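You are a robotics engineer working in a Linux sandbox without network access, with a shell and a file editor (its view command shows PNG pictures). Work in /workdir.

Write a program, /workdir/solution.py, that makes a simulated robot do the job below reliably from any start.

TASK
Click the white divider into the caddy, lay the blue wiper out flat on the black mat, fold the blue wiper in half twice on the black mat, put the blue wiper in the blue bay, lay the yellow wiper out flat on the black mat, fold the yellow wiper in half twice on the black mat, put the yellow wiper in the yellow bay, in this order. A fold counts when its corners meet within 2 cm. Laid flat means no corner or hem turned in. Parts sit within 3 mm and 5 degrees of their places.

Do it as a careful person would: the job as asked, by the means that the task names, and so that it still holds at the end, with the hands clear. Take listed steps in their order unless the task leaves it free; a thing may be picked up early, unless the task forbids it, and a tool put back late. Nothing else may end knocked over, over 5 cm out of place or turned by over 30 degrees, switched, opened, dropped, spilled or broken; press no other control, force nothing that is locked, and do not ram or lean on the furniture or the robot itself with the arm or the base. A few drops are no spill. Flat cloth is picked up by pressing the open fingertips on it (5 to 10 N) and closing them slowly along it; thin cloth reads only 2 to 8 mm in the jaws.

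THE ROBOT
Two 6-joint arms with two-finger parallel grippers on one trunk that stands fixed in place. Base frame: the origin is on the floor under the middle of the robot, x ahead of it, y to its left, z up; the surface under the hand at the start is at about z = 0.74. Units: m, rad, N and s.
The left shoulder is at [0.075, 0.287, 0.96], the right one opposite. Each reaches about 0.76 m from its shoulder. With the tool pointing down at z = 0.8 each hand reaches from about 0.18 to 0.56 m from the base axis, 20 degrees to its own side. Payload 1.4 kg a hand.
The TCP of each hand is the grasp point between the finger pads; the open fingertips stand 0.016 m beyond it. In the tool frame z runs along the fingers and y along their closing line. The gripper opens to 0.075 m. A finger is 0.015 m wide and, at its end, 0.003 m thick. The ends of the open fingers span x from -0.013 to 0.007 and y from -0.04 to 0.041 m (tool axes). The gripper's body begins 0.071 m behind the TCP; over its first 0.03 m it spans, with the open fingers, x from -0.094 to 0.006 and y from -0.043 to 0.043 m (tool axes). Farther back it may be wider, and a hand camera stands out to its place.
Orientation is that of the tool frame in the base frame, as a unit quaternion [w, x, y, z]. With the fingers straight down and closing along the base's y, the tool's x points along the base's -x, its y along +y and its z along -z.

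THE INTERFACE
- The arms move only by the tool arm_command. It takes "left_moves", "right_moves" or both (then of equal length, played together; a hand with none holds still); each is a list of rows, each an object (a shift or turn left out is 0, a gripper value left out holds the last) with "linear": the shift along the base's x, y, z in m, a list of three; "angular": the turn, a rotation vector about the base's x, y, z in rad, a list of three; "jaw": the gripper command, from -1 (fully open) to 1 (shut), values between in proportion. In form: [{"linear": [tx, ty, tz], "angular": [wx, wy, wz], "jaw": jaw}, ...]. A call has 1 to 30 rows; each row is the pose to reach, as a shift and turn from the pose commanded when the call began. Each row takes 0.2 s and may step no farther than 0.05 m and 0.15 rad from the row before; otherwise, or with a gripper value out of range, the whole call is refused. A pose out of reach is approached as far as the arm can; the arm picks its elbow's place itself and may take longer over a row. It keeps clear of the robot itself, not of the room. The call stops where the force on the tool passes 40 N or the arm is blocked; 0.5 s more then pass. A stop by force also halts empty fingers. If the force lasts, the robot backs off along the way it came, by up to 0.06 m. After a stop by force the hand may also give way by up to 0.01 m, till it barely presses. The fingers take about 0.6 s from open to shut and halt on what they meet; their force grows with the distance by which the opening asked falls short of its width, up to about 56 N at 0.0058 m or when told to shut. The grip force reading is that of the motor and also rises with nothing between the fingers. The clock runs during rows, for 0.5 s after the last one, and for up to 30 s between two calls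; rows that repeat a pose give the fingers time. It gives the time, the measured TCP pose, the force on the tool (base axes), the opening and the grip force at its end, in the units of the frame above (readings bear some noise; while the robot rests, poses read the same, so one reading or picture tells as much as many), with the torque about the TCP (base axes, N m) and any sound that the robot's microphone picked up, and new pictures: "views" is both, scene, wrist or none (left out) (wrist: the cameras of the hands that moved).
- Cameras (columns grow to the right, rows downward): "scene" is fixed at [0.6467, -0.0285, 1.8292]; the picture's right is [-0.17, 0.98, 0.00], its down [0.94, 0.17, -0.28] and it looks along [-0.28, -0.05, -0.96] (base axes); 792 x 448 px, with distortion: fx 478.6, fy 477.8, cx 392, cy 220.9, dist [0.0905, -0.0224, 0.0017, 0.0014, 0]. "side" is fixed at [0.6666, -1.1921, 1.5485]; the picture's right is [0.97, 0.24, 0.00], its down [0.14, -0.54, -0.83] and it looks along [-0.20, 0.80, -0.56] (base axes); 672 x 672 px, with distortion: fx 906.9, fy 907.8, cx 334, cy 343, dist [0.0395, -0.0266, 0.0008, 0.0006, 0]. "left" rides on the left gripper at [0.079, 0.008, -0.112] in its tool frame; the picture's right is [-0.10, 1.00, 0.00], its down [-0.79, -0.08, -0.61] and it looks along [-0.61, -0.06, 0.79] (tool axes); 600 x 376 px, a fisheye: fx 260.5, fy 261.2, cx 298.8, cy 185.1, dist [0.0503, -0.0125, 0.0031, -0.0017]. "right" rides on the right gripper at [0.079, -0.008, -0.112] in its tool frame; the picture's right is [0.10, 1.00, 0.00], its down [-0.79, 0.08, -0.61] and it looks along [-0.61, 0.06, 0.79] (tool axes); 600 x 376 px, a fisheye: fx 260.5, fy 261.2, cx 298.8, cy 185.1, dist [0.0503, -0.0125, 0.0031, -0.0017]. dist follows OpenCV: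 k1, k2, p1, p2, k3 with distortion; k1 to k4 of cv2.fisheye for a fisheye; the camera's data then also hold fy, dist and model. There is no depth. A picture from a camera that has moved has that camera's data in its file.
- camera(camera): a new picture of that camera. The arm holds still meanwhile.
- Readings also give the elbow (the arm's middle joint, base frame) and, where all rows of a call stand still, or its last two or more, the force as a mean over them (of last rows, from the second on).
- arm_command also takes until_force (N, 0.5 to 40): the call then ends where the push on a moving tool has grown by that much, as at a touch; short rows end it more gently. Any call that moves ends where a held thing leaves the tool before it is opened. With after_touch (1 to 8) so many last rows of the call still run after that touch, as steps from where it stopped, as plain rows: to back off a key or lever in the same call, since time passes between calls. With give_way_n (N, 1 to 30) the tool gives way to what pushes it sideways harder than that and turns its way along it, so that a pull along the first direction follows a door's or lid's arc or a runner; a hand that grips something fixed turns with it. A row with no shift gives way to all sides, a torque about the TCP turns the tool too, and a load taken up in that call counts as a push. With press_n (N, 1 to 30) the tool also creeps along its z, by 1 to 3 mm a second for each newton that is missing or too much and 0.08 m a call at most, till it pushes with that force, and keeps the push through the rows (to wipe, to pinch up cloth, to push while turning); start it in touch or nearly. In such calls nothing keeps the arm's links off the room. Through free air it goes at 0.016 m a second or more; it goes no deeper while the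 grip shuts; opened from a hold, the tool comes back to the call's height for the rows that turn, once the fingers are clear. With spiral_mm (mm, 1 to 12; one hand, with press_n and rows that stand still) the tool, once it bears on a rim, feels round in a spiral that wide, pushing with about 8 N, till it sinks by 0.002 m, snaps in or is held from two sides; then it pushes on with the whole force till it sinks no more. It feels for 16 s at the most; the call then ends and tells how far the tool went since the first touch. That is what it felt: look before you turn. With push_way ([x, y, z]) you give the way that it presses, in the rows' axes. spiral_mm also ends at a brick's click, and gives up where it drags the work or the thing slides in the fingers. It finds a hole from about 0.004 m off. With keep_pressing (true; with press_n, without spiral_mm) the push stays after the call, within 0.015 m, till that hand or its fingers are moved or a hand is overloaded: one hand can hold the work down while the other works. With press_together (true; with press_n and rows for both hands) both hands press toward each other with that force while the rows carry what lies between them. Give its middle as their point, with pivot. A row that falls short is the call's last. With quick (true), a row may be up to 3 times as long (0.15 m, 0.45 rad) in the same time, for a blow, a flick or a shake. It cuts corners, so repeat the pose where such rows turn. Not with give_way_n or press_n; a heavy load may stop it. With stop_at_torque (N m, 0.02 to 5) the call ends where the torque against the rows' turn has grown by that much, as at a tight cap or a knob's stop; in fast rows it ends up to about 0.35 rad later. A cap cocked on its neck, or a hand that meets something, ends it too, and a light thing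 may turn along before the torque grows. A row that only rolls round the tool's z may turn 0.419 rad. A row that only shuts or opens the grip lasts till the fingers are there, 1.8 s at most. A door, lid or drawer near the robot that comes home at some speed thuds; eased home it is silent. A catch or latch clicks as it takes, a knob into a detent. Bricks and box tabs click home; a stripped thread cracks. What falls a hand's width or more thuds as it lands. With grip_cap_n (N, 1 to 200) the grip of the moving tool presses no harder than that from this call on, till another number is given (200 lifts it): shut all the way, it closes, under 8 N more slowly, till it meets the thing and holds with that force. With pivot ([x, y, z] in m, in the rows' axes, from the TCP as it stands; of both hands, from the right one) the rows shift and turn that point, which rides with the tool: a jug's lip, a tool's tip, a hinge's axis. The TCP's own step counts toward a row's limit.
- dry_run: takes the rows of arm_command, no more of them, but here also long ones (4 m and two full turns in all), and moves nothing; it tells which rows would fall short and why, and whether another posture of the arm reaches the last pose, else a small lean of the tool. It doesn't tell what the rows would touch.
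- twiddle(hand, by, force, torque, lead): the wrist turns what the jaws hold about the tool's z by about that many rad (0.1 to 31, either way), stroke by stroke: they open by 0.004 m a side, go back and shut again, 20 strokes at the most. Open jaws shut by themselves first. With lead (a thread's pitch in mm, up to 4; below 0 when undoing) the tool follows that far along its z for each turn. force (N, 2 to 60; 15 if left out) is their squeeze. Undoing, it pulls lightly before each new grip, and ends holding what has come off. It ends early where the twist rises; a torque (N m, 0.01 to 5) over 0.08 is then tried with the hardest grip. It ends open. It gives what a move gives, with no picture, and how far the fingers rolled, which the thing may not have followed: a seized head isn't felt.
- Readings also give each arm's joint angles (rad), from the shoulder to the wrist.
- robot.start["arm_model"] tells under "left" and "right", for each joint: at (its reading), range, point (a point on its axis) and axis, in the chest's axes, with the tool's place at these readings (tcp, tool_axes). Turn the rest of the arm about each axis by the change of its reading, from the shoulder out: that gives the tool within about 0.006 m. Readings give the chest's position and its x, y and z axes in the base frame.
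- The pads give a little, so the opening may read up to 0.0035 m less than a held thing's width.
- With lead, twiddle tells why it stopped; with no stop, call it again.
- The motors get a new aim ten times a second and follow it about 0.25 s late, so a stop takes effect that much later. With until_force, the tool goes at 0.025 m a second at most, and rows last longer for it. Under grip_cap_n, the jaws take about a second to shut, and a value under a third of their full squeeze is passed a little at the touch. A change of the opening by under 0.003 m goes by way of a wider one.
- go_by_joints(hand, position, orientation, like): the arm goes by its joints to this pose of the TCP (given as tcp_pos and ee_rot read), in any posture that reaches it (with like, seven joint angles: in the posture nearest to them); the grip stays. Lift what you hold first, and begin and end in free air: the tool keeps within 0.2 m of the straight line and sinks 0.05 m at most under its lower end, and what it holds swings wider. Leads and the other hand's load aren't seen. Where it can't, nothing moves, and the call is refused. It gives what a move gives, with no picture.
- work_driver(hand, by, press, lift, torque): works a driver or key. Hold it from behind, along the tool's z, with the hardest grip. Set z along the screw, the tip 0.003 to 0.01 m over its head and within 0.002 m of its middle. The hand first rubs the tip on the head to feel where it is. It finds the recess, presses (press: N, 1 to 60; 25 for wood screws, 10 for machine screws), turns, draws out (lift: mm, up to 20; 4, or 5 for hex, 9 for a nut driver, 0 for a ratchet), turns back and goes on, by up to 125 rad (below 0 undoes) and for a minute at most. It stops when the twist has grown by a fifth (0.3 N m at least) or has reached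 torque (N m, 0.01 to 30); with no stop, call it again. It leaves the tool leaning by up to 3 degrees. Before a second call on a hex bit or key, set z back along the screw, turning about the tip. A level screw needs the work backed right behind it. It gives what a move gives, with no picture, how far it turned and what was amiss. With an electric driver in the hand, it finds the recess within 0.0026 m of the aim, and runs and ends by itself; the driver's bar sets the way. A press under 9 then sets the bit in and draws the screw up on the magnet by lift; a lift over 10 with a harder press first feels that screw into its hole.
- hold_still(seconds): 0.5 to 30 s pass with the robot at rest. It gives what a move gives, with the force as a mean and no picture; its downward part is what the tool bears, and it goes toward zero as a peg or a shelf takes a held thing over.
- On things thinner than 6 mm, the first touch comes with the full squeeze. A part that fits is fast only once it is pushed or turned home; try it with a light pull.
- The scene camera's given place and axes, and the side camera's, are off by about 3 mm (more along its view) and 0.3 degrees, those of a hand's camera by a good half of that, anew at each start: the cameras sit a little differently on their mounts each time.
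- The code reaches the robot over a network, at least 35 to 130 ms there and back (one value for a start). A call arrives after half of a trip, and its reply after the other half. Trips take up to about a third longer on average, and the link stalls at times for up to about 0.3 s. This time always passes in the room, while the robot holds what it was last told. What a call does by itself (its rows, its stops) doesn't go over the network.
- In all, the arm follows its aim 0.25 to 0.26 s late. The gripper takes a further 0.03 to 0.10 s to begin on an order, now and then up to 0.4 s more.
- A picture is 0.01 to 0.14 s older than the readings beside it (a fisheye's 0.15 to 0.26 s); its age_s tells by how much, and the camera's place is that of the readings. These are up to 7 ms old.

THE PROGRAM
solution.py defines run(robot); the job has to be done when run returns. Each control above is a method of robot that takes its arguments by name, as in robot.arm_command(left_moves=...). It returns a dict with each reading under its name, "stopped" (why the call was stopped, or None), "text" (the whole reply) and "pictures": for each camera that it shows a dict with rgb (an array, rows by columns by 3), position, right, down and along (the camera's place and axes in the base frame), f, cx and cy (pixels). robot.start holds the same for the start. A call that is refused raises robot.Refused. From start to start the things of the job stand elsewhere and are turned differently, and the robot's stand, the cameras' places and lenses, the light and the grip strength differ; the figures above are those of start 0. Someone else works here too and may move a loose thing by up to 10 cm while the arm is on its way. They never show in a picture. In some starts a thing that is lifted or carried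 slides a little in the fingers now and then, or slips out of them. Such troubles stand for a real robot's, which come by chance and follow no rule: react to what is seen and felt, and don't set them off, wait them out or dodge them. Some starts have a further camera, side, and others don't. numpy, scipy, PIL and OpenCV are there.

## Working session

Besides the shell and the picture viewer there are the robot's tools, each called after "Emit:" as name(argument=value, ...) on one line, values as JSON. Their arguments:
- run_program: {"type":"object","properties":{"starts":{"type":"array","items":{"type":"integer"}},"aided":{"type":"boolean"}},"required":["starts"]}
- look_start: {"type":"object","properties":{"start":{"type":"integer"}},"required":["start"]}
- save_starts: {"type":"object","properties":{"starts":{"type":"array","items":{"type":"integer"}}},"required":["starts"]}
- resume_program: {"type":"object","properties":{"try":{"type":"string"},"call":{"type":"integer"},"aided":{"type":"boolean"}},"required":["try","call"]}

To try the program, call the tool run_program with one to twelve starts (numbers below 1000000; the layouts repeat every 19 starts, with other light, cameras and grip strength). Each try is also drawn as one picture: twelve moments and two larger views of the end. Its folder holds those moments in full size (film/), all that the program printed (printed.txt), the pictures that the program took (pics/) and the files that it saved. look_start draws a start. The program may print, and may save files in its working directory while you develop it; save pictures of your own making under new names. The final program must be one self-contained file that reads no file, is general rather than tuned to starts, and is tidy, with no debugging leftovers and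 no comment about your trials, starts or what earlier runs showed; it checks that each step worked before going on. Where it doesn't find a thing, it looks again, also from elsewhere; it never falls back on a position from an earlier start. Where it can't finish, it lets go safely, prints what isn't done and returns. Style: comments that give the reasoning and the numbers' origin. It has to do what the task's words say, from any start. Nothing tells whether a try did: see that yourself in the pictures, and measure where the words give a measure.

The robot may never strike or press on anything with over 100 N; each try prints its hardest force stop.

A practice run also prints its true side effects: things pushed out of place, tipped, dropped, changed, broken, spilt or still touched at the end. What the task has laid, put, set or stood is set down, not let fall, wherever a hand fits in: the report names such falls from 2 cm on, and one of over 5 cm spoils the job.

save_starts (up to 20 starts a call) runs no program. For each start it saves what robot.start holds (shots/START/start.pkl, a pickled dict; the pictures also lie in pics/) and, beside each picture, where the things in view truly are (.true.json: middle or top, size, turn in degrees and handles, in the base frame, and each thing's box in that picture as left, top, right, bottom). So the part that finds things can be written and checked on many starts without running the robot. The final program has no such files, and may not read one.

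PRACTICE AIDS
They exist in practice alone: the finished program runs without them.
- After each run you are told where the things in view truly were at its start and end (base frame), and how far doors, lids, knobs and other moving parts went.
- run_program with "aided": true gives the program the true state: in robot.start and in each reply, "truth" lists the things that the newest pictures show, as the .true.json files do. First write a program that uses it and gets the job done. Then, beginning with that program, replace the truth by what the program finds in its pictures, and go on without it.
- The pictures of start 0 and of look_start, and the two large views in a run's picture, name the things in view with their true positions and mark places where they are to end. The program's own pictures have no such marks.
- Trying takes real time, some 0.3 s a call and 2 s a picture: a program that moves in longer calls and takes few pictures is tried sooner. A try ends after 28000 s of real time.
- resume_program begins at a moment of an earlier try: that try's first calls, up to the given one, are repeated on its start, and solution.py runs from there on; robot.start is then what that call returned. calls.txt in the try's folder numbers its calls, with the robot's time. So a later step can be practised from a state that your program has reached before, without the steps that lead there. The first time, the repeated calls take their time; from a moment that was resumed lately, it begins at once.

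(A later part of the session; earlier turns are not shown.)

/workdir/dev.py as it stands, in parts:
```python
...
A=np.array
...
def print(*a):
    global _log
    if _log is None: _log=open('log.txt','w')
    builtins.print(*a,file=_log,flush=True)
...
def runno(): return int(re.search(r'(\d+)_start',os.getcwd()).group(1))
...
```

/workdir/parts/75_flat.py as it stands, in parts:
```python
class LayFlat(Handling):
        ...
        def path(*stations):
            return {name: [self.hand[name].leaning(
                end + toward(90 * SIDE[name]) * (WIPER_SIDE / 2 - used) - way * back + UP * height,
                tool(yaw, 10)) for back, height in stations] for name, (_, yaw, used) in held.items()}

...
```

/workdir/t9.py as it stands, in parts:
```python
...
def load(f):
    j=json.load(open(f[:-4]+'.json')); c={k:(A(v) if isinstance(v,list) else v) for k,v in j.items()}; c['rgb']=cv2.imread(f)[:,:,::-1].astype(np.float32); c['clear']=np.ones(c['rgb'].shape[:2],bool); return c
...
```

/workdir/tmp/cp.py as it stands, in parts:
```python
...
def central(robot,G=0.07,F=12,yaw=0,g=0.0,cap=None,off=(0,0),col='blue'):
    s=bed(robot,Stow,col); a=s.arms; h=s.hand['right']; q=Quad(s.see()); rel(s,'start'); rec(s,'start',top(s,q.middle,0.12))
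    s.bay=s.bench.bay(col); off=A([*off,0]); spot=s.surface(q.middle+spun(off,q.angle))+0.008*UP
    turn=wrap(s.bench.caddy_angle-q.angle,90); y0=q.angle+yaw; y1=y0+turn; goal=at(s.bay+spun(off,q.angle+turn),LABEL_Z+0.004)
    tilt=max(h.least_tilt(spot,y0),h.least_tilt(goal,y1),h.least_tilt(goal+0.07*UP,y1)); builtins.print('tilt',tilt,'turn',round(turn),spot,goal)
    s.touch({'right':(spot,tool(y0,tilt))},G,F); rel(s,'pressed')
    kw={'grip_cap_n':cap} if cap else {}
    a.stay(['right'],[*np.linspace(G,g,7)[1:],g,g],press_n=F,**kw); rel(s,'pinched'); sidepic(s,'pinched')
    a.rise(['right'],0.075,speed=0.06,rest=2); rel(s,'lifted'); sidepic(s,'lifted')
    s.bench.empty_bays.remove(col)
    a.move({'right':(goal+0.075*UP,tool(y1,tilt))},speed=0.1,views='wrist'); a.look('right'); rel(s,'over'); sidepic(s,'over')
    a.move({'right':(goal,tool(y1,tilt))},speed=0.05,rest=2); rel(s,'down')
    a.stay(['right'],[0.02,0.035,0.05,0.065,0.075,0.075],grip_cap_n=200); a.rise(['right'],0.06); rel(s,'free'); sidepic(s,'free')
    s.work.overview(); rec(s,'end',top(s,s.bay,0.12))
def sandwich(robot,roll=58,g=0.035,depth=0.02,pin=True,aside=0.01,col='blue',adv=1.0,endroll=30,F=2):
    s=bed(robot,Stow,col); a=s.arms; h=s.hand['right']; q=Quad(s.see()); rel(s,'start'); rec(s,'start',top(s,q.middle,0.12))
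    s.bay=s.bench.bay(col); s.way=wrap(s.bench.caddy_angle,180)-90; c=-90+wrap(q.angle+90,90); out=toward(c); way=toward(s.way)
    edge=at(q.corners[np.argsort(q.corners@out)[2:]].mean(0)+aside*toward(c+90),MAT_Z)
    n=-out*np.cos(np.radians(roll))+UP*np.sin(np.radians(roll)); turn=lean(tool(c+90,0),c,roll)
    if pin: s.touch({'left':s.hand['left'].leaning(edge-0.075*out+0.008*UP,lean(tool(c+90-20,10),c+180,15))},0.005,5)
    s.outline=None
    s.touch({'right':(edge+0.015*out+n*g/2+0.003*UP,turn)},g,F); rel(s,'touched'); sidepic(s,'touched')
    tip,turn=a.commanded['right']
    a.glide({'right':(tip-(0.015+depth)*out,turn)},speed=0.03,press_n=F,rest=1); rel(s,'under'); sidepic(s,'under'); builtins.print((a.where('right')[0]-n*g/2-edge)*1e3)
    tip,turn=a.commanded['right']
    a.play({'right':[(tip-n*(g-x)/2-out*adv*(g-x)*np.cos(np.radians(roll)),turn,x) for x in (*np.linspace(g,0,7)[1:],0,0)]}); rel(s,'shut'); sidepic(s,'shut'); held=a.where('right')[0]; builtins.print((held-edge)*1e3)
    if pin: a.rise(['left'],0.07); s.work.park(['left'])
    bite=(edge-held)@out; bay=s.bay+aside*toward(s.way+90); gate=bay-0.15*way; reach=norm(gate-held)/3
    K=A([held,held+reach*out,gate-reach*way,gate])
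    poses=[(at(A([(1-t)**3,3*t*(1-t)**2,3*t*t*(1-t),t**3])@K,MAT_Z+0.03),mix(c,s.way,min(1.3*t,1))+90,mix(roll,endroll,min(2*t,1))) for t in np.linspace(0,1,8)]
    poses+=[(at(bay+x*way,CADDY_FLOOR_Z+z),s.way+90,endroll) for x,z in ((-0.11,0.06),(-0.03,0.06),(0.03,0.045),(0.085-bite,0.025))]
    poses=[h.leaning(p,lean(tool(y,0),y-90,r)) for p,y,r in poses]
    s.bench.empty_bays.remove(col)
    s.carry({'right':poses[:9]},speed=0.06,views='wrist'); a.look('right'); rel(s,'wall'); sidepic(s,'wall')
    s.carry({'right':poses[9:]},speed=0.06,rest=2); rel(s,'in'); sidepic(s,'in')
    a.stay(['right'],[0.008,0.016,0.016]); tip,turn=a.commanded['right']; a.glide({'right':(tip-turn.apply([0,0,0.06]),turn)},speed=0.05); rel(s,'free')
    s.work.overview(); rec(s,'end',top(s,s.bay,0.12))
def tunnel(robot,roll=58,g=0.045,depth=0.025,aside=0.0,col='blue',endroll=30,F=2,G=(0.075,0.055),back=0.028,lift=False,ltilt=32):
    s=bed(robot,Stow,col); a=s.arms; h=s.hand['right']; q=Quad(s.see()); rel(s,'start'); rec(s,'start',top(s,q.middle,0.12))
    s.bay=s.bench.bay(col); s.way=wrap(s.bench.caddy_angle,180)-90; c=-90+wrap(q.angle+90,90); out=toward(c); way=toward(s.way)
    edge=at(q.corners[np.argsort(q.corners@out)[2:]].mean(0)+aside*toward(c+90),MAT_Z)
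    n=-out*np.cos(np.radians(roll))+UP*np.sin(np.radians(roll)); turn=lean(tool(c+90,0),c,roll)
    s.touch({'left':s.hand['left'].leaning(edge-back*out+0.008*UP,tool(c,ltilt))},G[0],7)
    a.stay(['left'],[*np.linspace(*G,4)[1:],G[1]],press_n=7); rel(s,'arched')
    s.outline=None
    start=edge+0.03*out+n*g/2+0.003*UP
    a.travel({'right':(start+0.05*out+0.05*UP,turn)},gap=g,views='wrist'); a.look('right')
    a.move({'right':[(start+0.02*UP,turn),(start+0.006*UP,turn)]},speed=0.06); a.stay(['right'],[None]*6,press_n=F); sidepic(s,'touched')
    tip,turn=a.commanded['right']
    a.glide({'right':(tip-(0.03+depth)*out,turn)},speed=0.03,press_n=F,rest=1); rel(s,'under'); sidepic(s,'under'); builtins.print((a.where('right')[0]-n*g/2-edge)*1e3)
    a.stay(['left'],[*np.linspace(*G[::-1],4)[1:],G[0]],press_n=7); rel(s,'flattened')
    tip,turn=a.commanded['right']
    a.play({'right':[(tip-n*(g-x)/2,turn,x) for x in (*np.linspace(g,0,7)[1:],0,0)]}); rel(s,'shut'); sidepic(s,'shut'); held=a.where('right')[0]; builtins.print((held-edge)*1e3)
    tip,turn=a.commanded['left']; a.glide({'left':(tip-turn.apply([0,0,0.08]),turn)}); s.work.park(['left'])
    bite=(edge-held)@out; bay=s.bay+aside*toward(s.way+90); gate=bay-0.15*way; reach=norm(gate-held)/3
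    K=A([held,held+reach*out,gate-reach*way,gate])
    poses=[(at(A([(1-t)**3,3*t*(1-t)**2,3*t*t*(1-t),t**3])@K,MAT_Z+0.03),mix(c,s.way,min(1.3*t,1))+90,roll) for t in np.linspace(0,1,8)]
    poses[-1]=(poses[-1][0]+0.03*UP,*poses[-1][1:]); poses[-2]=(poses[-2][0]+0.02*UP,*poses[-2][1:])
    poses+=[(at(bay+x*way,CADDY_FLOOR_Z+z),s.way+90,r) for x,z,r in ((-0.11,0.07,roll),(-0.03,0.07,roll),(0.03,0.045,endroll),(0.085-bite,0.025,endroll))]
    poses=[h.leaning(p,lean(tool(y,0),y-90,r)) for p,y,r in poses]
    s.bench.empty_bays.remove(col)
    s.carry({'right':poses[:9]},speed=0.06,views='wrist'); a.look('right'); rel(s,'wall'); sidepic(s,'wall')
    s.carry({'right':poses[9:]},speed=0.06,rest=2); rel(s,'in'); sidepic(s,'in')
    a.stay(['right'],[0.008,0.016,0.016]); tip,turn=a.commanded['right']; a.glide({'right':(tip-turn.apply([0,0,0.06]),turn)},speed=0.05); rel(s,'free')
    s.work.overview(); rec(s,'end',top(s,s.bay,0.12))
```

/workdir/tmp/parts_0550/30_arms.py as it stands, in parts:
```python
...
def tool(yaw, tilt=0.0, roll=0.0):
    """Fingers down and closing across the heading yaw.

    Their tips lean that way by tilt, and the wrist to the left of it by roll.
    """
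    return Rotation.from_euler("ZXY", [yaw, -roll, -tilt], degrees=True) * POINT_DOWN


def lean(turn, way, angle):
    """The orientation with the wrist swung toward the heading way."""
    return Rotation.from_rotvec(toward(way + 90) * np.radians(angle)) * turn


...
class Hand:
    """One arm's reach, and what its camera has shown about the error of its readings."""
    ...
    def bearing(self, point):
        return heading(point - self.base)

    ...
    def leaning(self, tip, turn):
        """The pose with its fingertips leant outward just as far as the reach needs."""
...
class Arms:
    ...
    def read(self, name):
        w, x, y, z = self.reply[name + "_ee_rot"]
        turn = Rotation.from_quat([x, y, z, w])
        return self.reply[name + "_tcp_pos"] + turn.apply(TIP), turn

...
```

View /workdir/tmp/a.png

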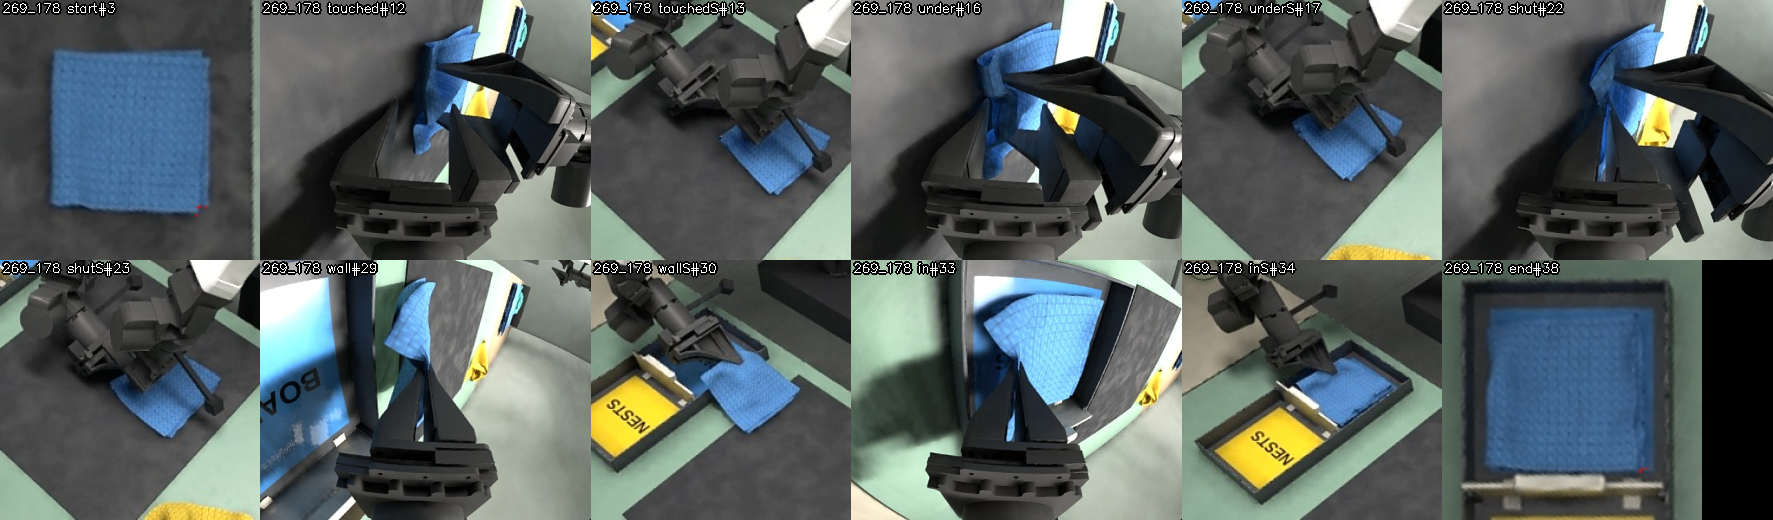

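```bash
cd /workdir; cat parts/20_landmarks.py parts/50_divider.py; python3 -c "
import pickle,numpy as np
m=pickle.load(open('shots/0/start.pkl','rb'))['arm_model']['right']
for k in m: print(k,np.round(m[k],3).tolist())"
```

```text
# ----------------------------------------------------------------------------------------------
# Straight edges as landmarks. The hand is truly some degrees and millimetres from where it is
# read, so its camera is located by the borders of the mat, the table top and the bay labels.
# ----------------------------------------------------------------------------------------------

GREEN_EDGE, LABEL_EDGE = 0, 1  # what lies on an edge's bright side


def greenish(rgb, in_glare=0.02):
    """Where the table top shows. Ratios of channels stay the same in shade, but pale in glare."""
    log = np.log(rgb + 6)
    green = log[..., 1] - (log[..., 0] + log[..., 2]) / 2  # table about 0.2, grey things 0
    least = np.interp(rgb[..., 1], [130, 200], [0.08, in_glare])
    return (green > least) & (np.abs(log[..., 0] - log[..., 2] + 0.08) < 0.42)


def coloured(rgb):
    """Where something is strongly blue or yellow."""
    return np.abs(np.log((rgb[..., 0] + 6) / (rgb[..., 2] + 6))) > 0.55


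def edge_points(polygon, bright_inside, kind, step):
    """Rows of (point, direction to the bright side, kind) round an anticlockwise polygon."""
    rows = []
    for a, b in zip(polygon, np.roll(polygon, -1, axis=0)):
        along = unit(b - a)
        bright = np.cross(UP, along) * (1 if bright_inside else -1)
        rows += [[*(a + along * s), *bright, kind]
                 for s in np.arange(step, norm(b - a) - step / 2, step)]
    return np.array(rows)


def edge_layers(cam):
    """Brightness, is table green, is strongly coloured, is not hidden."""
    rgb = cv2.GaussianBlur(cam["rgb"].astype(np.float32), (0, 0), 0.7)
    soft = cv2.GaussianBlur(rgb, (0, 0), 1.0)
    return np.dstack([rgb.max(-1), greenish(soft), coloured(soft), cam["clear"]])


def match_edges(cam, layers, edges, reach):
    """Seek each edge point up to reach pixels across its edge: indices, pixels, normals."""
    points, bright = edges[:, :3], edges[:, 3:6]
    pixel = project(cam, points)
    along = project(cam, points + 0.001 * np.cross(bright, UP)) - pixel
    normal = along[:, ::-1] * [-1, 1] / (norm(along, axis=1)[:, None] + 1e-12)
    per_mm = ((project(cam, points + 0.001 * bright) - pixel) * normal).sum(1)
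    normal *= np.sign(per_mm)[:, None]
    shown = ((pixel > 3) & (pixel < np.array(layers.shape[1::-1]) - 4)).all(1)
    ahead = (points - cam["position"]) @ cam["along"] > 0.02
    index = np.flatnonzero(shown & ahead & (np.abs(per_mm) > 0.1))
    if not len(index):
        return index, pixel[index], normal[index]
    steps = np.arange(-reach - 4, reach + 4.01, 0.5)
    line = sample(layers, pixel[index, None] + steps[:, None] * normal[index, None])
    k = 7  # the two sides are read 3.5 pixels from the edge, outside the lens's blur
    steps, here, light, dark = steps[k:-k], line[:, k:-k], line[:, 2 * k:], line[:, :-2 * k]
    slope = line[:, k + 1:1 - k, 0] - line[:, k - 1:-1 - k, 0]
    good = (light[..., 3] > 0.99) & (dark[..., 3] > 0.99) & (dark[..., 1:3] < 0.5).all(-1)
    good &= light[..., 0] + 4 > 1.2 * (dark[..., 0] + 4)
    label = (light[..., 2] > 0.5) | (light[..., 0] > 200)  # coloured, or bleached by glare
    good &= np.where(edges[index, 6, None] == GREEN_EDGE, light[..., 1] > 0.5, label)
    good[:, 1:-1] &= (slope[:, 1:-1] >= slope[:, :-2]) & (slope[:, 1:-1] > slope[:, 2:])
    good[:, [0, -1]] = False
    score = good * slope / (here[..., 0] + 10) * np.exp(-0.5 * (steps / reach) ** 2)
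    row = np.flatnonzero(score.max(1) > 0.03)
    peak, index = score.argmax(1)[row], index[row]
    a, b, c = (slope[row, peak + i] for i in (-1, 0, 1))
    offset = steps[peak] + 0.25 * (a - c) / (a - 2 * b + c - 1e-9)
    return index, pixel[index] + offset[:, None] * normal[index], normal[index]


def fit_edges(cam_of, layers, edges, guess, spread, reaches):
    """Robustly fit the parameters x of cam_of(x), narrowing the search from round to round.

    spread is the covariance of the guess. Gives x, the information that the picture alone
    holds about x, and the indices of the edge points that fit within a pixel.
    """
    x, prior = guess.copy(), np.linalg.inv(spread)
    for reach in reaches:
        index, pixel, normal = match_edges(cam_of(x), layers, edges, reach)
        if len(index) < 6:
            return guess, np.zeros_like(prior), index[:0]

        def miss(v):
            return ((project(cam_of(v), edges[index, :3]) - pixel) * normal).sum(1)

        now, step = miss(x), np.zeros(len(x))
        slope = np.column_stack([(miss(x + 1e-4 * e) - now) / 1e-4 for e in np.eye(len(x))])
        for scale in reach / np.array([2, 3, 5, 7, 7]):
            left = now + slope @ step
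            weight = 1 / (1 + (left / scale) ** 2) / (2 * scale) ** 2
            information = slope.T @ (slope * weight[:, None])
            step -= np.linalg.solve(information + prior,
                                    slope.T @ (weight * left) + prior @ (x + step - guess))
        x = x + step
    return x, information, index[np.abs(miss(x)) < 1]


# ----------------------------------------------------------------------------------------------
# The divider: a 3 mm plate on two feet, with a grip bar on the middle of its upper edge.
# ----------------------------------------------------------------------------------------------

PLATE_HEIGHT, BAR_HEIGHT, FOOT_OFFSET = 0.054, 0.062, 0.055


def whiteness(rgb):
    """Higher on the divider, even in the hand's shadow, than on the table or the mat."""
    red, green, blue = np.moveaxis(np.log(rgb + 15), -1, 0)
    return green + 2 * np.minimum(red - green, 0.05) - 2 * np.maximum(np.abs(red - blue) - 0.3, 0)


def find_bar(cam, bench, ruled_out=()):
    """The top of the standing divider's 80 by 14 mm bar and its heading, or None."""
    def streak(view):
        white = whiteness(view.rgb)
        free = morph(view.seen, cv2.MORPH_ERODE, round(0.012 / view.pitch))
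        free &= ~morph(coloured(view.rgb), cv2.MORPH_DILATE, round(0.006 / view.pitch))
        free &= depth_inside(bench.table, view.points) > 0.04
        free &= depth_inside(bench.caddy_outline(), view.points) < 0  # its lettering would match
        for place in ruled_out:
            free &= norm(view.points - place, axis=-1) > 0.04

        def score(mean):
            sides = [mean(white, (0.018, 0.003), ahead, 0.004 * side)
                     - mean(white, (0.018, 0.005), ahead, 0.012 * side)
                     for ahead in (-0.029, -0.01, 0.01, 0.029) for side in (1, -1)]
            ends = [sum(mean(white, (0.01, 0.003), 0.033 * end, 0.004 * side)
                        - mean(white, (0.008, 0.003), 0.044 * end, 0.005 * side)
                        for side in (1, -1)) / 2 for end in (1, -1)]
            return free * np.maximum(sides + 2 * ends, 0).prod(0) ** (1 / 12)
        return score

    view = TopView(cam, BENCH_LOW, BENCH_HIGH, TABLE_Z + BAR_HEIGHT - 0.001, 0.003)
    top, angle, _ = seek(view, streak(view), range(-90, 90, 9))
    view = TopView(cam, top - 0.07, top + 0.07, top[2], 0.001)
    top, angle, contrast = seek(view, streak(view), angle + np.arange(-7, 7.1))
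    print("TEST bar", top, angle, contrast)
    return (top, angle) if contrast > 0.2 else None


def find_plate(cam, middle, angle, reach=0.012, least=0.27):
    """The middle of the divider's lower edge and its heading, from a guess at both, or None.

    The rear foot lies straight under the hand's camera, out of the hand's shadow. It tells the
    place along the plate; the plate's upper edge above it tells the place across, and the turn.
    """
    foot = middle - toward(angle) * FOOT_OFFSET
    low, high = (TopView(cam, foot - reach - 0.025, foot + reach + 0.025, foot[2] + z, 0.0004)
                 for z in (0.002, PLATE_HEIGHT))
    white, light = whiteness(low.rgb), np.log(high.rgb[..., 0] + 15)

    def score(mean):
        lugs = [mean(white, (0.004, 0.005), 0.0055 * end, 0.009 * side)
                - mean(white, (0.004, 0.005), 0.0105 * end, 0.009 * side)
                for end in (1, -1) for side in (1, -1)]
        ridge = [mean(light, (0.016, 0.003), ahead) - mean(light, (0.016, 0.002), ahead, aside)
                 for ahead in (-0.008, 0.008) for aside in (-0.003, 0.003)]
        near = norm((low.points - foot)[..., :2], axis=-1) < reach
        return near * np.maximum(lugs + ridge, 0).prod(0) ** (1 / 8)

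    foot, angle, contrast = seek(low, score, angle + np.arange(-6, 6.1, 1))
    print("TEST plate", (at(foot + toward(angle) * FOOT_OFFSET, middle[2]) - middle) * 1e3, angle, contrast)
    return (at(foot + toward(angle) * FOOT_OFFSET, middle[2]), angle) if contrast > least else None


class DividerStep:
    """The right hand stands the divider between the ribs in the middle of the caddy's sides."""

    GRIP_DEPTH = 0.028  # the pads still cover the 16 mm bar after it has slid by a centimetre
    CARRY_HEIGHT = 0.056  # 20 mm over the caddy's rim
    GAP = 0.036

    def __init__(self, work):
        self.work, self.arms, self.bench = work, work.arms, work.bench
        self.hand = work.arms.hand["right"]
        self.ruled_out = []
        self.in_hand = self.level = None
        self.clicked = False

    def run(self):
        for _ in range(6):
            try:
                self.pick_up(*self.locate())
                self.seat()
                self.let_go()
                if not self.clicked:
                    self.check()
                return
            except Trouble as trouble:
                print(f"Divider: {trouble}; starting over.")
                self.put_aside()
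        raise Trouble("the divider is not clicked in")

    def locate(self):
        """The middle of the divider's foot and its heading, as seen from close above."""
        self.bench.find_caddy(self.work.overview())
        for cam in self.work.viewpoints("right"):
            found = find_bar(cam, self.bench, self.ruled_out)
            if found:
                break
        top, angle = need(found, "it is nowhere to be seen standing")
        bearing = self.hand.bearing(top)
        found = at(top, self.bench.ground(top)), bearing + wrap(angle - bearing, 180)
        self.ruled_out = self.ruled_out[-1:] + [top]
        for height in (0.05, 0.012):
            over = self.hand.pose(found[0] + (BAR_HEIGHT + height) * UP, found[1])
            need(self.arms.travel({"right": over}, gap=self.GAP, views="wrist"), "out of reach")
            found = need(find_plate(self.arms.look("right"), *found, 0.018), "it is not there")
        self.ruled_out = []
        return found

    def pick_up(self, foot, angle):
        arms, grip = self.arms, foot + (BAR_HEIGHT - self.GRIP_DEPTH) * UP
        turn = self.hand.pose(grip + self.CARRY_HEIGHT * UP, angle)[1]
        need(arms.move({"right": (grip, turn)}, speed=0.05, rest=1), "the hand was blocked")
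        arms.stay(["right"], [0.025, 0.016, 0, 0, 0], views="wrist")
        need(0.01 < arms.gap("right") < 0.017, "the fingers missed its bar")
        cam = arms.look("right")
        foot, angle = find_plate(cam, foot, angle) or (foot, angle)
        tip, turn = cam["hand"]
        self.in_hand = turn.inv().apply(foot - tip)
        self.level = tool(0, tool_angles(turn)[1])
        arms.move({"right": (tip + self.CARRY_HEIGHT * UP, turn)}, speed=0.08, views="wrist")
        self.see_held(arms.look("right"))

    def held_foot(self, pose=None):
        tip, turn = pose or self.arms.where("right")
        return tip + turn.apply(self.in_hand)

    def pose_for(self, foot, angle):
        turn = Rotation.from_euler("z", angle, degrees=True) * self.level
        return foot - turn.apply(self.in_hand), turn

    def see_held(self, cam):
        """Where the held divider's foot is. Askew by 5 degrees, it would show 4 mm aside."""
        need(self.arms.gap("right") > 0.01, "it slipped out")
        held, angle = self.held_foot(cam["hand"]), tool_angles(cam["hand"][1])[0]
        foot, _ = need(find_plate(cam, held, angle, least=0.15), "it has slid in the fingers")
        slid = (foot - held) @ toward(angle)  # the pads leave it no play across
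        need(abs(slid) < 0.005, "it has slid in the fingers")
        return held + slid * toward(angle)

    def seat(self):
        """Line it up by the caddy's own edges, feel for both slots, and press it home."""
        arms, bench = self.arms, self.bench
        goal = at(bench.caddy, CADDY_RIM_Z + 0.014)
        angle = max((wrap(bench.caddy_angle + s) for s in (90, -90)),
                    key=lambda a: self.hand.posture(*self.pose_for(goal, a))[0] - a / 1000)
        high = self.pose_for(at(goal, TABLE_Z + self.CARRY_HEIGHT), angle)
        for _ in range(3):
            need(arms.move({"right": high}, speed=0.1, views="wrist"), "the way was blocked")
            for looks_left in range(5, -1, -1):
                cam = arms.look("right", bench.caddy_landmarks)
                need(cam["located"], "the caddy is not where it was")
                miss = goal - self.see_held(cam)
                if norm(miss[:2]) < 0.001 or not looks_left:
                    break
                tip, turn = arms.commanded["right"]
                arms.glide({"right": (tip + miss, high[1] * cam["hand"][1].inv() * turn)},
                           views="wrist")
            if self.press_home():
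                return
        raise Trouble("it does not go into the slots")

    def press_home(self):
        arms, heard = self.arms, ""
        for rows, options in ((7, dict(press_n=4)), (10, dict(press_n=15, spiral_mm=5))):
            arms.stay(["right"], [None] * rows, **options)
            heard += arms.heard()
        if self.held_foot()[2] > CADDY_FLOOR_Z + 0.012 and not heard:
            return False  # still on the rim, where a harder push would only skew it
        arms.stay(["right"], [None] * 8, press_n=20)
        print("TEST depth", self.held_foot()[2] - CADDY_FLOOR_Z, heard, arms.heard())
        self.clicked = "snap" in heard + arms.heard()
        return self.clicked or self.held_foot()[2] < CADDY_FLOOR_Z + 0.001

    def let_go(self):
        """Take the push off first, or the hand would drop as its fingers open."""
        tip, turn = self.arms.commanded["right"]
        self.arms.play({"right": [(tip + 0.003 * UP, turn, gap)
                                  for gap in (None, None, 0.02, 0.04, 0.04)]})
        self.arms.rise(["right"], 0.045, speed=0.08, views="wrist")
        self.in_hand = None

    def check(self):
        """Where it went down without a click to be heard, the hand's camera has to tell."""
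        cam = self.arms.look("right", self.bench.caddy_landmarks)
        angle = tool_angles(self.arms.where("right")[1])[0]
        foot, angle = need(find_plate(cam, self.bench.caddy, angle, least=0.15),
                           "it is not in its slots")
        need(norm(foot - self.bench.caddy) < 0.005
             and abs(wrap(angle - self.bench.caddy_angle - 90, 180)) < 5, "it sits askew")

    def put_aside(self):
        """Stand a divider that is still in the hand on the mat, where nothing is in its way."""
        arms = self.arms
        if self.in_hand is not None and arms.gap("right") > 0.01:
            spot = at(mix(self.bench.mat, self.hand.base, 0.2), MAT_Z)
            arms.rise(["right"], TABLE_Z + 0.08 - self.held_foot()[2], speed=0.08, rest=1)
            arms.move({"right": [self.pose_for(spot + z * UP, 0) for z in (0.08, 0.025)]},
                      speed=0.08)
            arms.stay(["right"], [None] * 15, press_n=5)  # this also rights it in the fingers
        if arms.gap("right") < 0.02:
            self.let_go()


at [-0.708, 0.077, 0.0, 1.828, 1.233, 1.578, -0.707]
range [[-2.583, 3.019], [-1.536, 2.059], [0.0, 0.0], [0.035, 3.054], [-1.536, 1.536], [0.035, 3.107], [-2.059, 2.059]]
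point [[0.06, -0.3, -0.041], [0.075, -0.313, 0.0], [0.075, -0.313, 0.0], [0.091, -0.326, 0.263], [0.281, -0.49, 0.239], [0.312, -0.515, 0.166], [0.282, -0.49, 0.13]]
axis [[0.0, 0.0, 1.0], [0.65, 0.76, 0.0], [0.0, 0.0, 0.0], [0.65, 0.76, 0.0], [0.65, 0.76, 0.0], [-0.76, 0.65, -0.004], [-0.002, -0.008, -1.0]]Traceback (most recent call last):
  File "<string>", line 4, in <module>
    for k in m: print(k,np.round(m[k],3).tolist())
                        ~~~~~~~~^^^^^^^^
    return _wrapfunc(a, 'round', decimals=decimals, out=out)
    return _wrapit(obj, method, *args, **kwds)
    result = getattr(arr, method)(*args, **kwds)
numpy._core._exceptions._UFuncOutputCastingError: Cannot cast ufunc 'multiply' output from dtype('float64') to dtype('bool') with casting rule 'same_kind'
```

```bash
cd /workdir; cat > tmp/t.py <<'EOF'
import sys; sys.path.insert(0,'/workdir')
from dev import *
st=pickle.load(open('/workdir/shots/0/start.pkl','rb')); h=Hand('right',st); L=Hand('left',st)
def need_(h,p,t):
    q=h.leaning(p,t); cam=q[0]+q[1].apply([0.082,-0.008,-0.128]); return '%2d/%2d'%(round(np.degrees((q[1]*t.inv()).magnitude())),(cam[2]-0.74)*1e3)
for x in (0.25,0.304,0.404,0.496,0.546,0.596,0.65):
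    for y in (-0.31,-0.41,-0.51):
        builtins.print(x,y,' | '.join(' '.join(need_(h,A([x,y-d,0.744+z]),lean(tool(0,0),-90,r)) for r in (0,15,30,45,58)) for d,z in((-0.15,0.06),(-0.03,0.07),(0.055,0.025))))
for x in (0.33,0.38,0.43,0.5):
    for y in (-0.15,-0.1,-0.03,0.04):
        builtins.print('grip',x,y,[need_(h,A([x,y-0.03,0.76]),lean(tool(0,0),-90,r)) for r in (45,58)],need_(L,A([x,y+0.028,0.75]),tool(-90,32)),round(L.bearing(A([x,y+0.028,0]))))
EOF
cd tmp; python3 t.py; cd ..; python3 - <<'EOF'
import json,glob
S=set()
for i in range(19):
    f=glob.glob('/workdir/shots/%d/pics/*scene.true.json'%i)+glob.glob('/workdir/shots/%d/*scene*.true.json'%i)
    T=json.load(open(f[0])); T=T if isinstance(T,list) else T.get('things',T)
    print(i,[t['top'][:2] for t in T if t['name']=='black mat'],end='; ')
EOF
```

```text
0.25 -0.31  0/192  0/185  0/170  0/148  0/125 |  0/202  0/195  0/180  0/158  0/135 |  0/157  0/150  0/135  0/113  0/90
0.25 -0.41  0/192  0/185  0/170  0/148  0/125 |  0/202  0/195  0/180  0/158  0/135 |  0/157  0/150  0/135  0/113 10/91
0.25 -0.51  0/192  0/185  0/170  0/148  0/125 |  0/202  0/195  0/180  4/159 18/137 |  0/157  0/150  0/135 10/117 24/102
0.304 -0.31  0/192  0/185  0/170  0/148  0/125 |  0/202  0/195  0/180  0/158  0/135 |  0/157  0/150  0/135  0/113  0/90
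0.304 -0.41  0/192  0/185  0/170  0/148  0/125 |  0/202  0/195  0/180  0/158  4/131 |  0/157  0/150  0/135  0/113 14/87
0.304 -0.51  0/192  0/185  0/170  0/148  0/125 |  0/202  0/195  0/180  6/157 22/130 |  0/157  0/150  0/135 14/115 28/95
0.404 -0.31  0/192  0/185  0/170  0/148  0/125 |  0/202  0/195  0/180  0/158  0/135 |  0/157  0/150  0/135  0/113  6/83
0.404 -0.41  0/192  0/185  0/170  0/148  0/125 |  0/202  0/195  0/180  0/158 14/120 |  0/157  0/150  0/135  8/108 24/74
0.404 -0.51  0/192  0/185  0/170  0/148  8/115 |  0/202  0/195  2/179 14/149 30/116 |  0/157  0/150 10/130 22/105 38/79
0.496 -0.31  0/192  0/185  0/170  0/148  0/125 |  0/202  0/195  0/180  0/158  6/125 |  0/157  0/150  0/135  6/106 20/64
0.496 -0.41  0/192  0/185  0/170  0/148  2/121 |  0/202  0/195  4/175 12/143 26/102 |  0/157  4/145 10/125 22/91 36/56
0.496 -0.51  0/192  0/185  0/170  8/138 22/95 |  0/202  6/188 14/165 26/133 40/99 |  6/149 14/135 24/113 38/83 52/57
0.546 -0.31  8/179  4/178  2/167  2/145  4/117 |  4/195  4/189  6/171 10/142 20/101 |  4/151  6/141 10/121 20/85 32/45
0.546 -0.41  4/185  4/179  4/164  8/135 16/97 |  6/192  8/184 14/160 22/128 36/86 |  8/145 14/131 22/107 32/76 48/39
0.546 -0.51  4/186  8/173 12/153 20/119 32/79 | 12/183 16/173 24/150 36/117 50/84 | 16/133 24/118 34/96 46/69 60/43
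0.596 -0.31 18/160 16/156 16/139 16/116 22/80 | 16/174 16/167 18/149 24/116 36/72 | 14/133 18/120 22/100 32/63 46/22
0.596 -0.41 16/164 16/157 18/138 22/109 32/67 | 16/175 20/162 26/139 34/106 48/66 | 18/127 24/113 32/89 44/55 60/20
0.596 -0.51 16/164 18/155 24/131 32/98 46/56 | 22/164 26/154 34/131 46/99 60/68 | 26/113 34/98 44/76 56/50 60/39
0.65 -0.31 30/134 28/129 28/113 32/81 40/42 | 28/148 28/142 32/119 38/88 52/43 | 26/108 30/95 34/76 46/36 60/ 0
0.65 -0.41 28/138 28/131 30/113 38/76 50/34 | 28/149 32/136 38/114 48/79 60/47 | 30/101 36/87 44/64 56/32 60/17
0.65 -0.51 28/139 30/130 36/106 46/71 60/33 | 32/142 38/128 46/106 58/76 60/65 | 38/85 44/76 54/54 60/40 60/34
grip 0.33 -0.15 [' 0/104', ' 0/81']  0/75 -57
grip 0.33 -0.1 [' 0/104', ' 0/81']  0/75 -54
grip 0.33 -0.03 [' 0/104', ' 0/81']  0/75 -48
grip 0.33 0.04 [' 0/104', ' 0/81']  0/75 -41
grip 0.38 -0.15 [' 0/104', ' 0/81']  0/75 -53
grip 0.38 -0.1 [' 0/104', ' 0/81']  0/75 -49
grip 0.38 -0.03 [' 0/104', ' 0/81']  0/75 -43
grip 0.38 0.04 [' 0/104', ' 0/81']  0/75 -36
grip 0.43 -0.15 [' 0/104', ' 0/81']  0/75 -49
grip 0.43 -0.1 [' 0/104', ' 0/81']  0/75 -45
grip 0.43 -0.03 [' 0/104', ' 0/81']  0/75 -39
grip 0.43 0.04 [' 0/104', ' 0/81']  0/75 -32
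grip 0.5 -0.15 [' 0/104', ' 0/81']  6/64 -44
grip 0.5 -0.1 [' 0/104', ' 0/81']  0/75 -40
grip 0.5 -0.03 [' 0/104', ' 0/81']  0/75 -34
grip 0.5 0.04 [' 0/104', ' 0/81']  0/75 -28
0 [[0.47, -0.09]]; 1 [[0.52, 0.01]]; 2 [[0.47, -0.09]]; 3 [[0.42, -0.14]]; 4 [[0.47, -0.14]]; 5 [[0.42, -0.04]]; 6 [[0.42, 0.06]]; 7 [[0.47, -0.04]]; 8 [[0.47, -0.04]]; 9 [[0.42, -0.04]]; 10 [[0.42, -0.14]]; 11 [[0.42, 0.01]]; 12 [[0.47, -0.09]]; 13 [[0.47, -0.14]]; 14 [[0.47, 0.01]]; 15 [[0.47, 0.06]]; 16 [[0.52, 0.01]]; 17 [[0.47, -0.04]]; 18 [[0.52, 0.01]]; 
```

```bash
cd /workdir/tmp; python3 - <<'EOF'
s=open('cp.py').read()
i=s.index('def tunnel'); a,b=s[:i],s[i:]
b=b.replace("ltilt=32):","ltilt=32,to=None):").replace("s.bay=s.bench.bay(col)","s.bay=s.bench.bay(to or col)")
b=b.replace("    poses=[h.leaning(p,lean","""    if lift:
        poses=[(at(held-out*0.02*i/3,MAT_Z+0.02+0.14*i/3),c+90,mix(roll,lift[0][2],i/3)) for i in range(4)]+[(at(mix(held,bay+lift[0][0]*way,i/4),MAT_Z+0.16),mix(c,s.way,i/4)+90,lift[0][2]) for i in range(1,5)]+[(at(bay+x*way,CADDY_FLOOR_Z+z),s.way+90,r) for x,z,r in lift]
    poses=[h.leaning(p,lean""")
open('cp.py','w').write(a+b)
EOF
cd ..; cat > solution.py <<'EOF'
import sys; sys.path[:0]=['/workdir','/workdir/tmp']
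from cp import *
@guard
def run(robot):
    tunnel(robot,to='yellow',lift=[((-0.13,0.15,30),(-0.05,0.135,30),(-0.02,0.10,30),(0.035,0.045,20),(0.058,0.025,20)),((-0.21,0.15,30),(-0.19,0.11,40),(-0.13,0.07,45),(-0.03,0.07,35),(0.03,0.045,20),(0.058,0.025,20))][runno()%2])
EOF
```

```text
(no output)
```

Emit:
resume_program(try="265_start178", call=65, aided=true)

```text
start 178: the program ran to its end; ended at 277 s after 38 calls; force stops 0; side effects: none; picture: runs/270_start178/film.png
truly, at the start (base frame, m): white divider middle [0.396, -0.275, 0.771], turned 0.0 degrees; blue wiper middle [0.325, 0.29, 0.763], its own corners [[0.246, 0.356, 0.741], [0.298, 0.286, 0.741], [0.316, 0.213, 0.741], [0.419, 0.348, 0.744]], 26% lying open; black mat top [0.47, -0.04, 0.743], turned -90.0 degrees; blue bay top [0.356, -0.41, 0.744], turned -90.0 degrees; yellow wiper middle [0.635, 0.287, 0.757], its own corners [[0.626, 0.358, 0.741], [0.681, 0.268, 0.741], [0.664, 0.173, 0.745], [0.512, 0.341, 0.741]], 35% lying open; yellow bay top [0.544, -0.41, 0.744], turned -90.0 degrees; wiper caddy middle [0.45, -0.41, 0.758], turned -90.0 degrees
truly, at the end (base frame, m): white divider middle [0.45, -0.41, 0.775], turned -90.0 degrees; blue wiper middle [0.556, -0.411, 0.751], its own corners [[0.575, -0.351, 0.745], [0.627, -0.348, 0.753], [0.63, -0.346, 0.747], [0.602, -0.347, 0.745]], 25% lying open; black mat top [0.47, -0.04, 0.743], turned -90.0 degrees; blue bay top [0.356, -0.41, 0.744], turned -90.0 degrees; yellow wiper middle [0.635, 0.287, 0.757], its own corners [[0.626, 0.358, 0.741], [0.681, 0.268, 0.741], [0.664, 0.173, 0.745], [0.512, 0.341, 0.741]], 35% lying open; yellow bay top [0.544, -0.41, 0.744], turned -90.0 degrees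; wiper caddy middle [0.45, -0.41, 0.758], turned -90.0 degrees
start gap 24.2 sq 0 [[7, -2, 10], [0, 7, 8], [-1, 1, 1]] z4 1 = 12 top 21
arched gap 24.2 sq 0 [[7, -3, 8], [1, 8, 8], [-1, 2, 1]] z4 1 = 12 top 25
under gap 45.0 sq 0 [[7, -2, 9], [1, 9, 7], [-1, 2, 1]] z4 1 = 12 top 27
[ 0.6674 19.1992  6.2726]
flattened gap 45.3 sq 0 [[6, -2, 9], [-1, 8, 8], [-2, 1, 1]] z4 1 = 12 top 23
shut gap 2.8 sq 58 [[6, -2, 10], [-1, 8, 8], [-2, 2, 1]] z4 1 = 12 top 24
[ 3.0322 26.8421 10.6034]
wall gap 3.0 sq 58 [[20, 30, 3], [24, 16, -2], [8, 10, -2]] z4 30 = 36 top 175
in gap 3.0 sq 58 [[52, 2, 8], [55, 5, 2], [27, 4, 0]] z4 2 = 55 top 50
free gap 16.0 sq 0 [[52, 3, 8], [55, 5, 2], [27, 4, 0]] z4 2 = 55 top 41
```

Emit:
resume_program(try="265_start178", call=65, aided=true)

```text
start 178: the program ran to its end; ended at 281 s after 39 calls; force stops 0; side effects: none; picture: runs/271_start178/film.png
truly, at the start (base frame, m): white divider middle [0.396, -0.275, 0.771], turned 0.0 degrees; blue wiper middle [0.325, 0.29, 0.763], its own corners [[0.246, 0.356, 0.741], [0.298, 0.286, 0.741], [0.316, 0.213, 0.741], [0.419, 0.348, 0.744]], 26% lying open; black mat top [0.47, -0.04, 0.743], turned -90.0 degrees; blue bay top [0.356, -0.41, 0.744], turned -90.0 degrees; yellow wiper middle [0.635, 0.287, 0.757], its own corners [[0.626, 0.358, 0.741], [0.681, 0.268, 0.741], [0.664, 0.173, 0.745], [0.512, 0.341, 0.741]], 35% lying open; yellow bay top [0.544, -0.41, 0.744], turned -90.0 degrees; wiper caddy middle [0.45, -0.41, 0.758], turned -90.0 degrees
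truly, at the end (base frame, m): white divider middle [0.45, -0.41, 0.775], turned -90.0 degrees; blue wiper middle [0.561, -0.41, 0.748], its own corners [[0.633, -0.351, 0.745], [0.629, -0.345, 0.754], [0.627, -0.344, 0.747], [0.63, -0.347, 0.745]], 26% lying open; black mat top [0.47, -0.04, 0.743], turned -90.0 degrees; blue bay top [0.356, -0.41, 0.744], turned -90.0 degrees; yellow wiper middle [0.635, 0.287, 0.757], its own corners [[0.626, 0.358, 0.741], [0.681, 0.268, 0.741], [0.664, 0.173, 0.745], [0.512, 0.341, 0.741]], 35% lying open; yellow bay top [0.544, -0.41, 0.744], turned -90.0 degrees; wiper caddy middle [0.45, -0.41, 0.758], turned -90.0 degrees
start gap 24.2 sq 0 [[7, -2, 10], [0, 7, 8], [-1, 1, 1]] z4 1 = 12 top 21
arched gap 24.2 sq 0 [[7, -3, 9], [1, 8, 8], [-1, 1, 1]] z4 1 = 12 top 25
under gap 44.5 sq 0 [[6, -2, 10], [0, 8, 7], [-2, 1, 1]] z4 1 = 12 top 28
[ 0.2929 17.4119  5.364 ]
flattened gap 44.6 sq 0 [[5, -1, 9], [-1, 8, 7], [-2, 1, 1]] z4 1 = 11 top 24
shut gap 2.7 sq 39 [[6, -1, 8], [0, 7, 7], [-1, 1, 1]] z4 1 = 10 top 22
[ 1.9644 27.1039 10.0654]
wall gap 2.7 sq 39 [[19, 30, 5], [18, 16, 0], [4, 12, -2]] z4 31 = 35 top 177
in gap 2.7 sq 40 [[-4, 5, 9], [-6, 7, 2], [-3, 4, 1]] z4 2 = 11 top 55
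free gap 16.0 sq 0 [[-4, 6, 9], [-6, 7, 2], [-3, 4, 0]] z4 2 = 11 top 22
```

```bash
cd /workdir; python3 an.py runs 270,271 'wall|in|end' 260
```

```text
06:59:03
```

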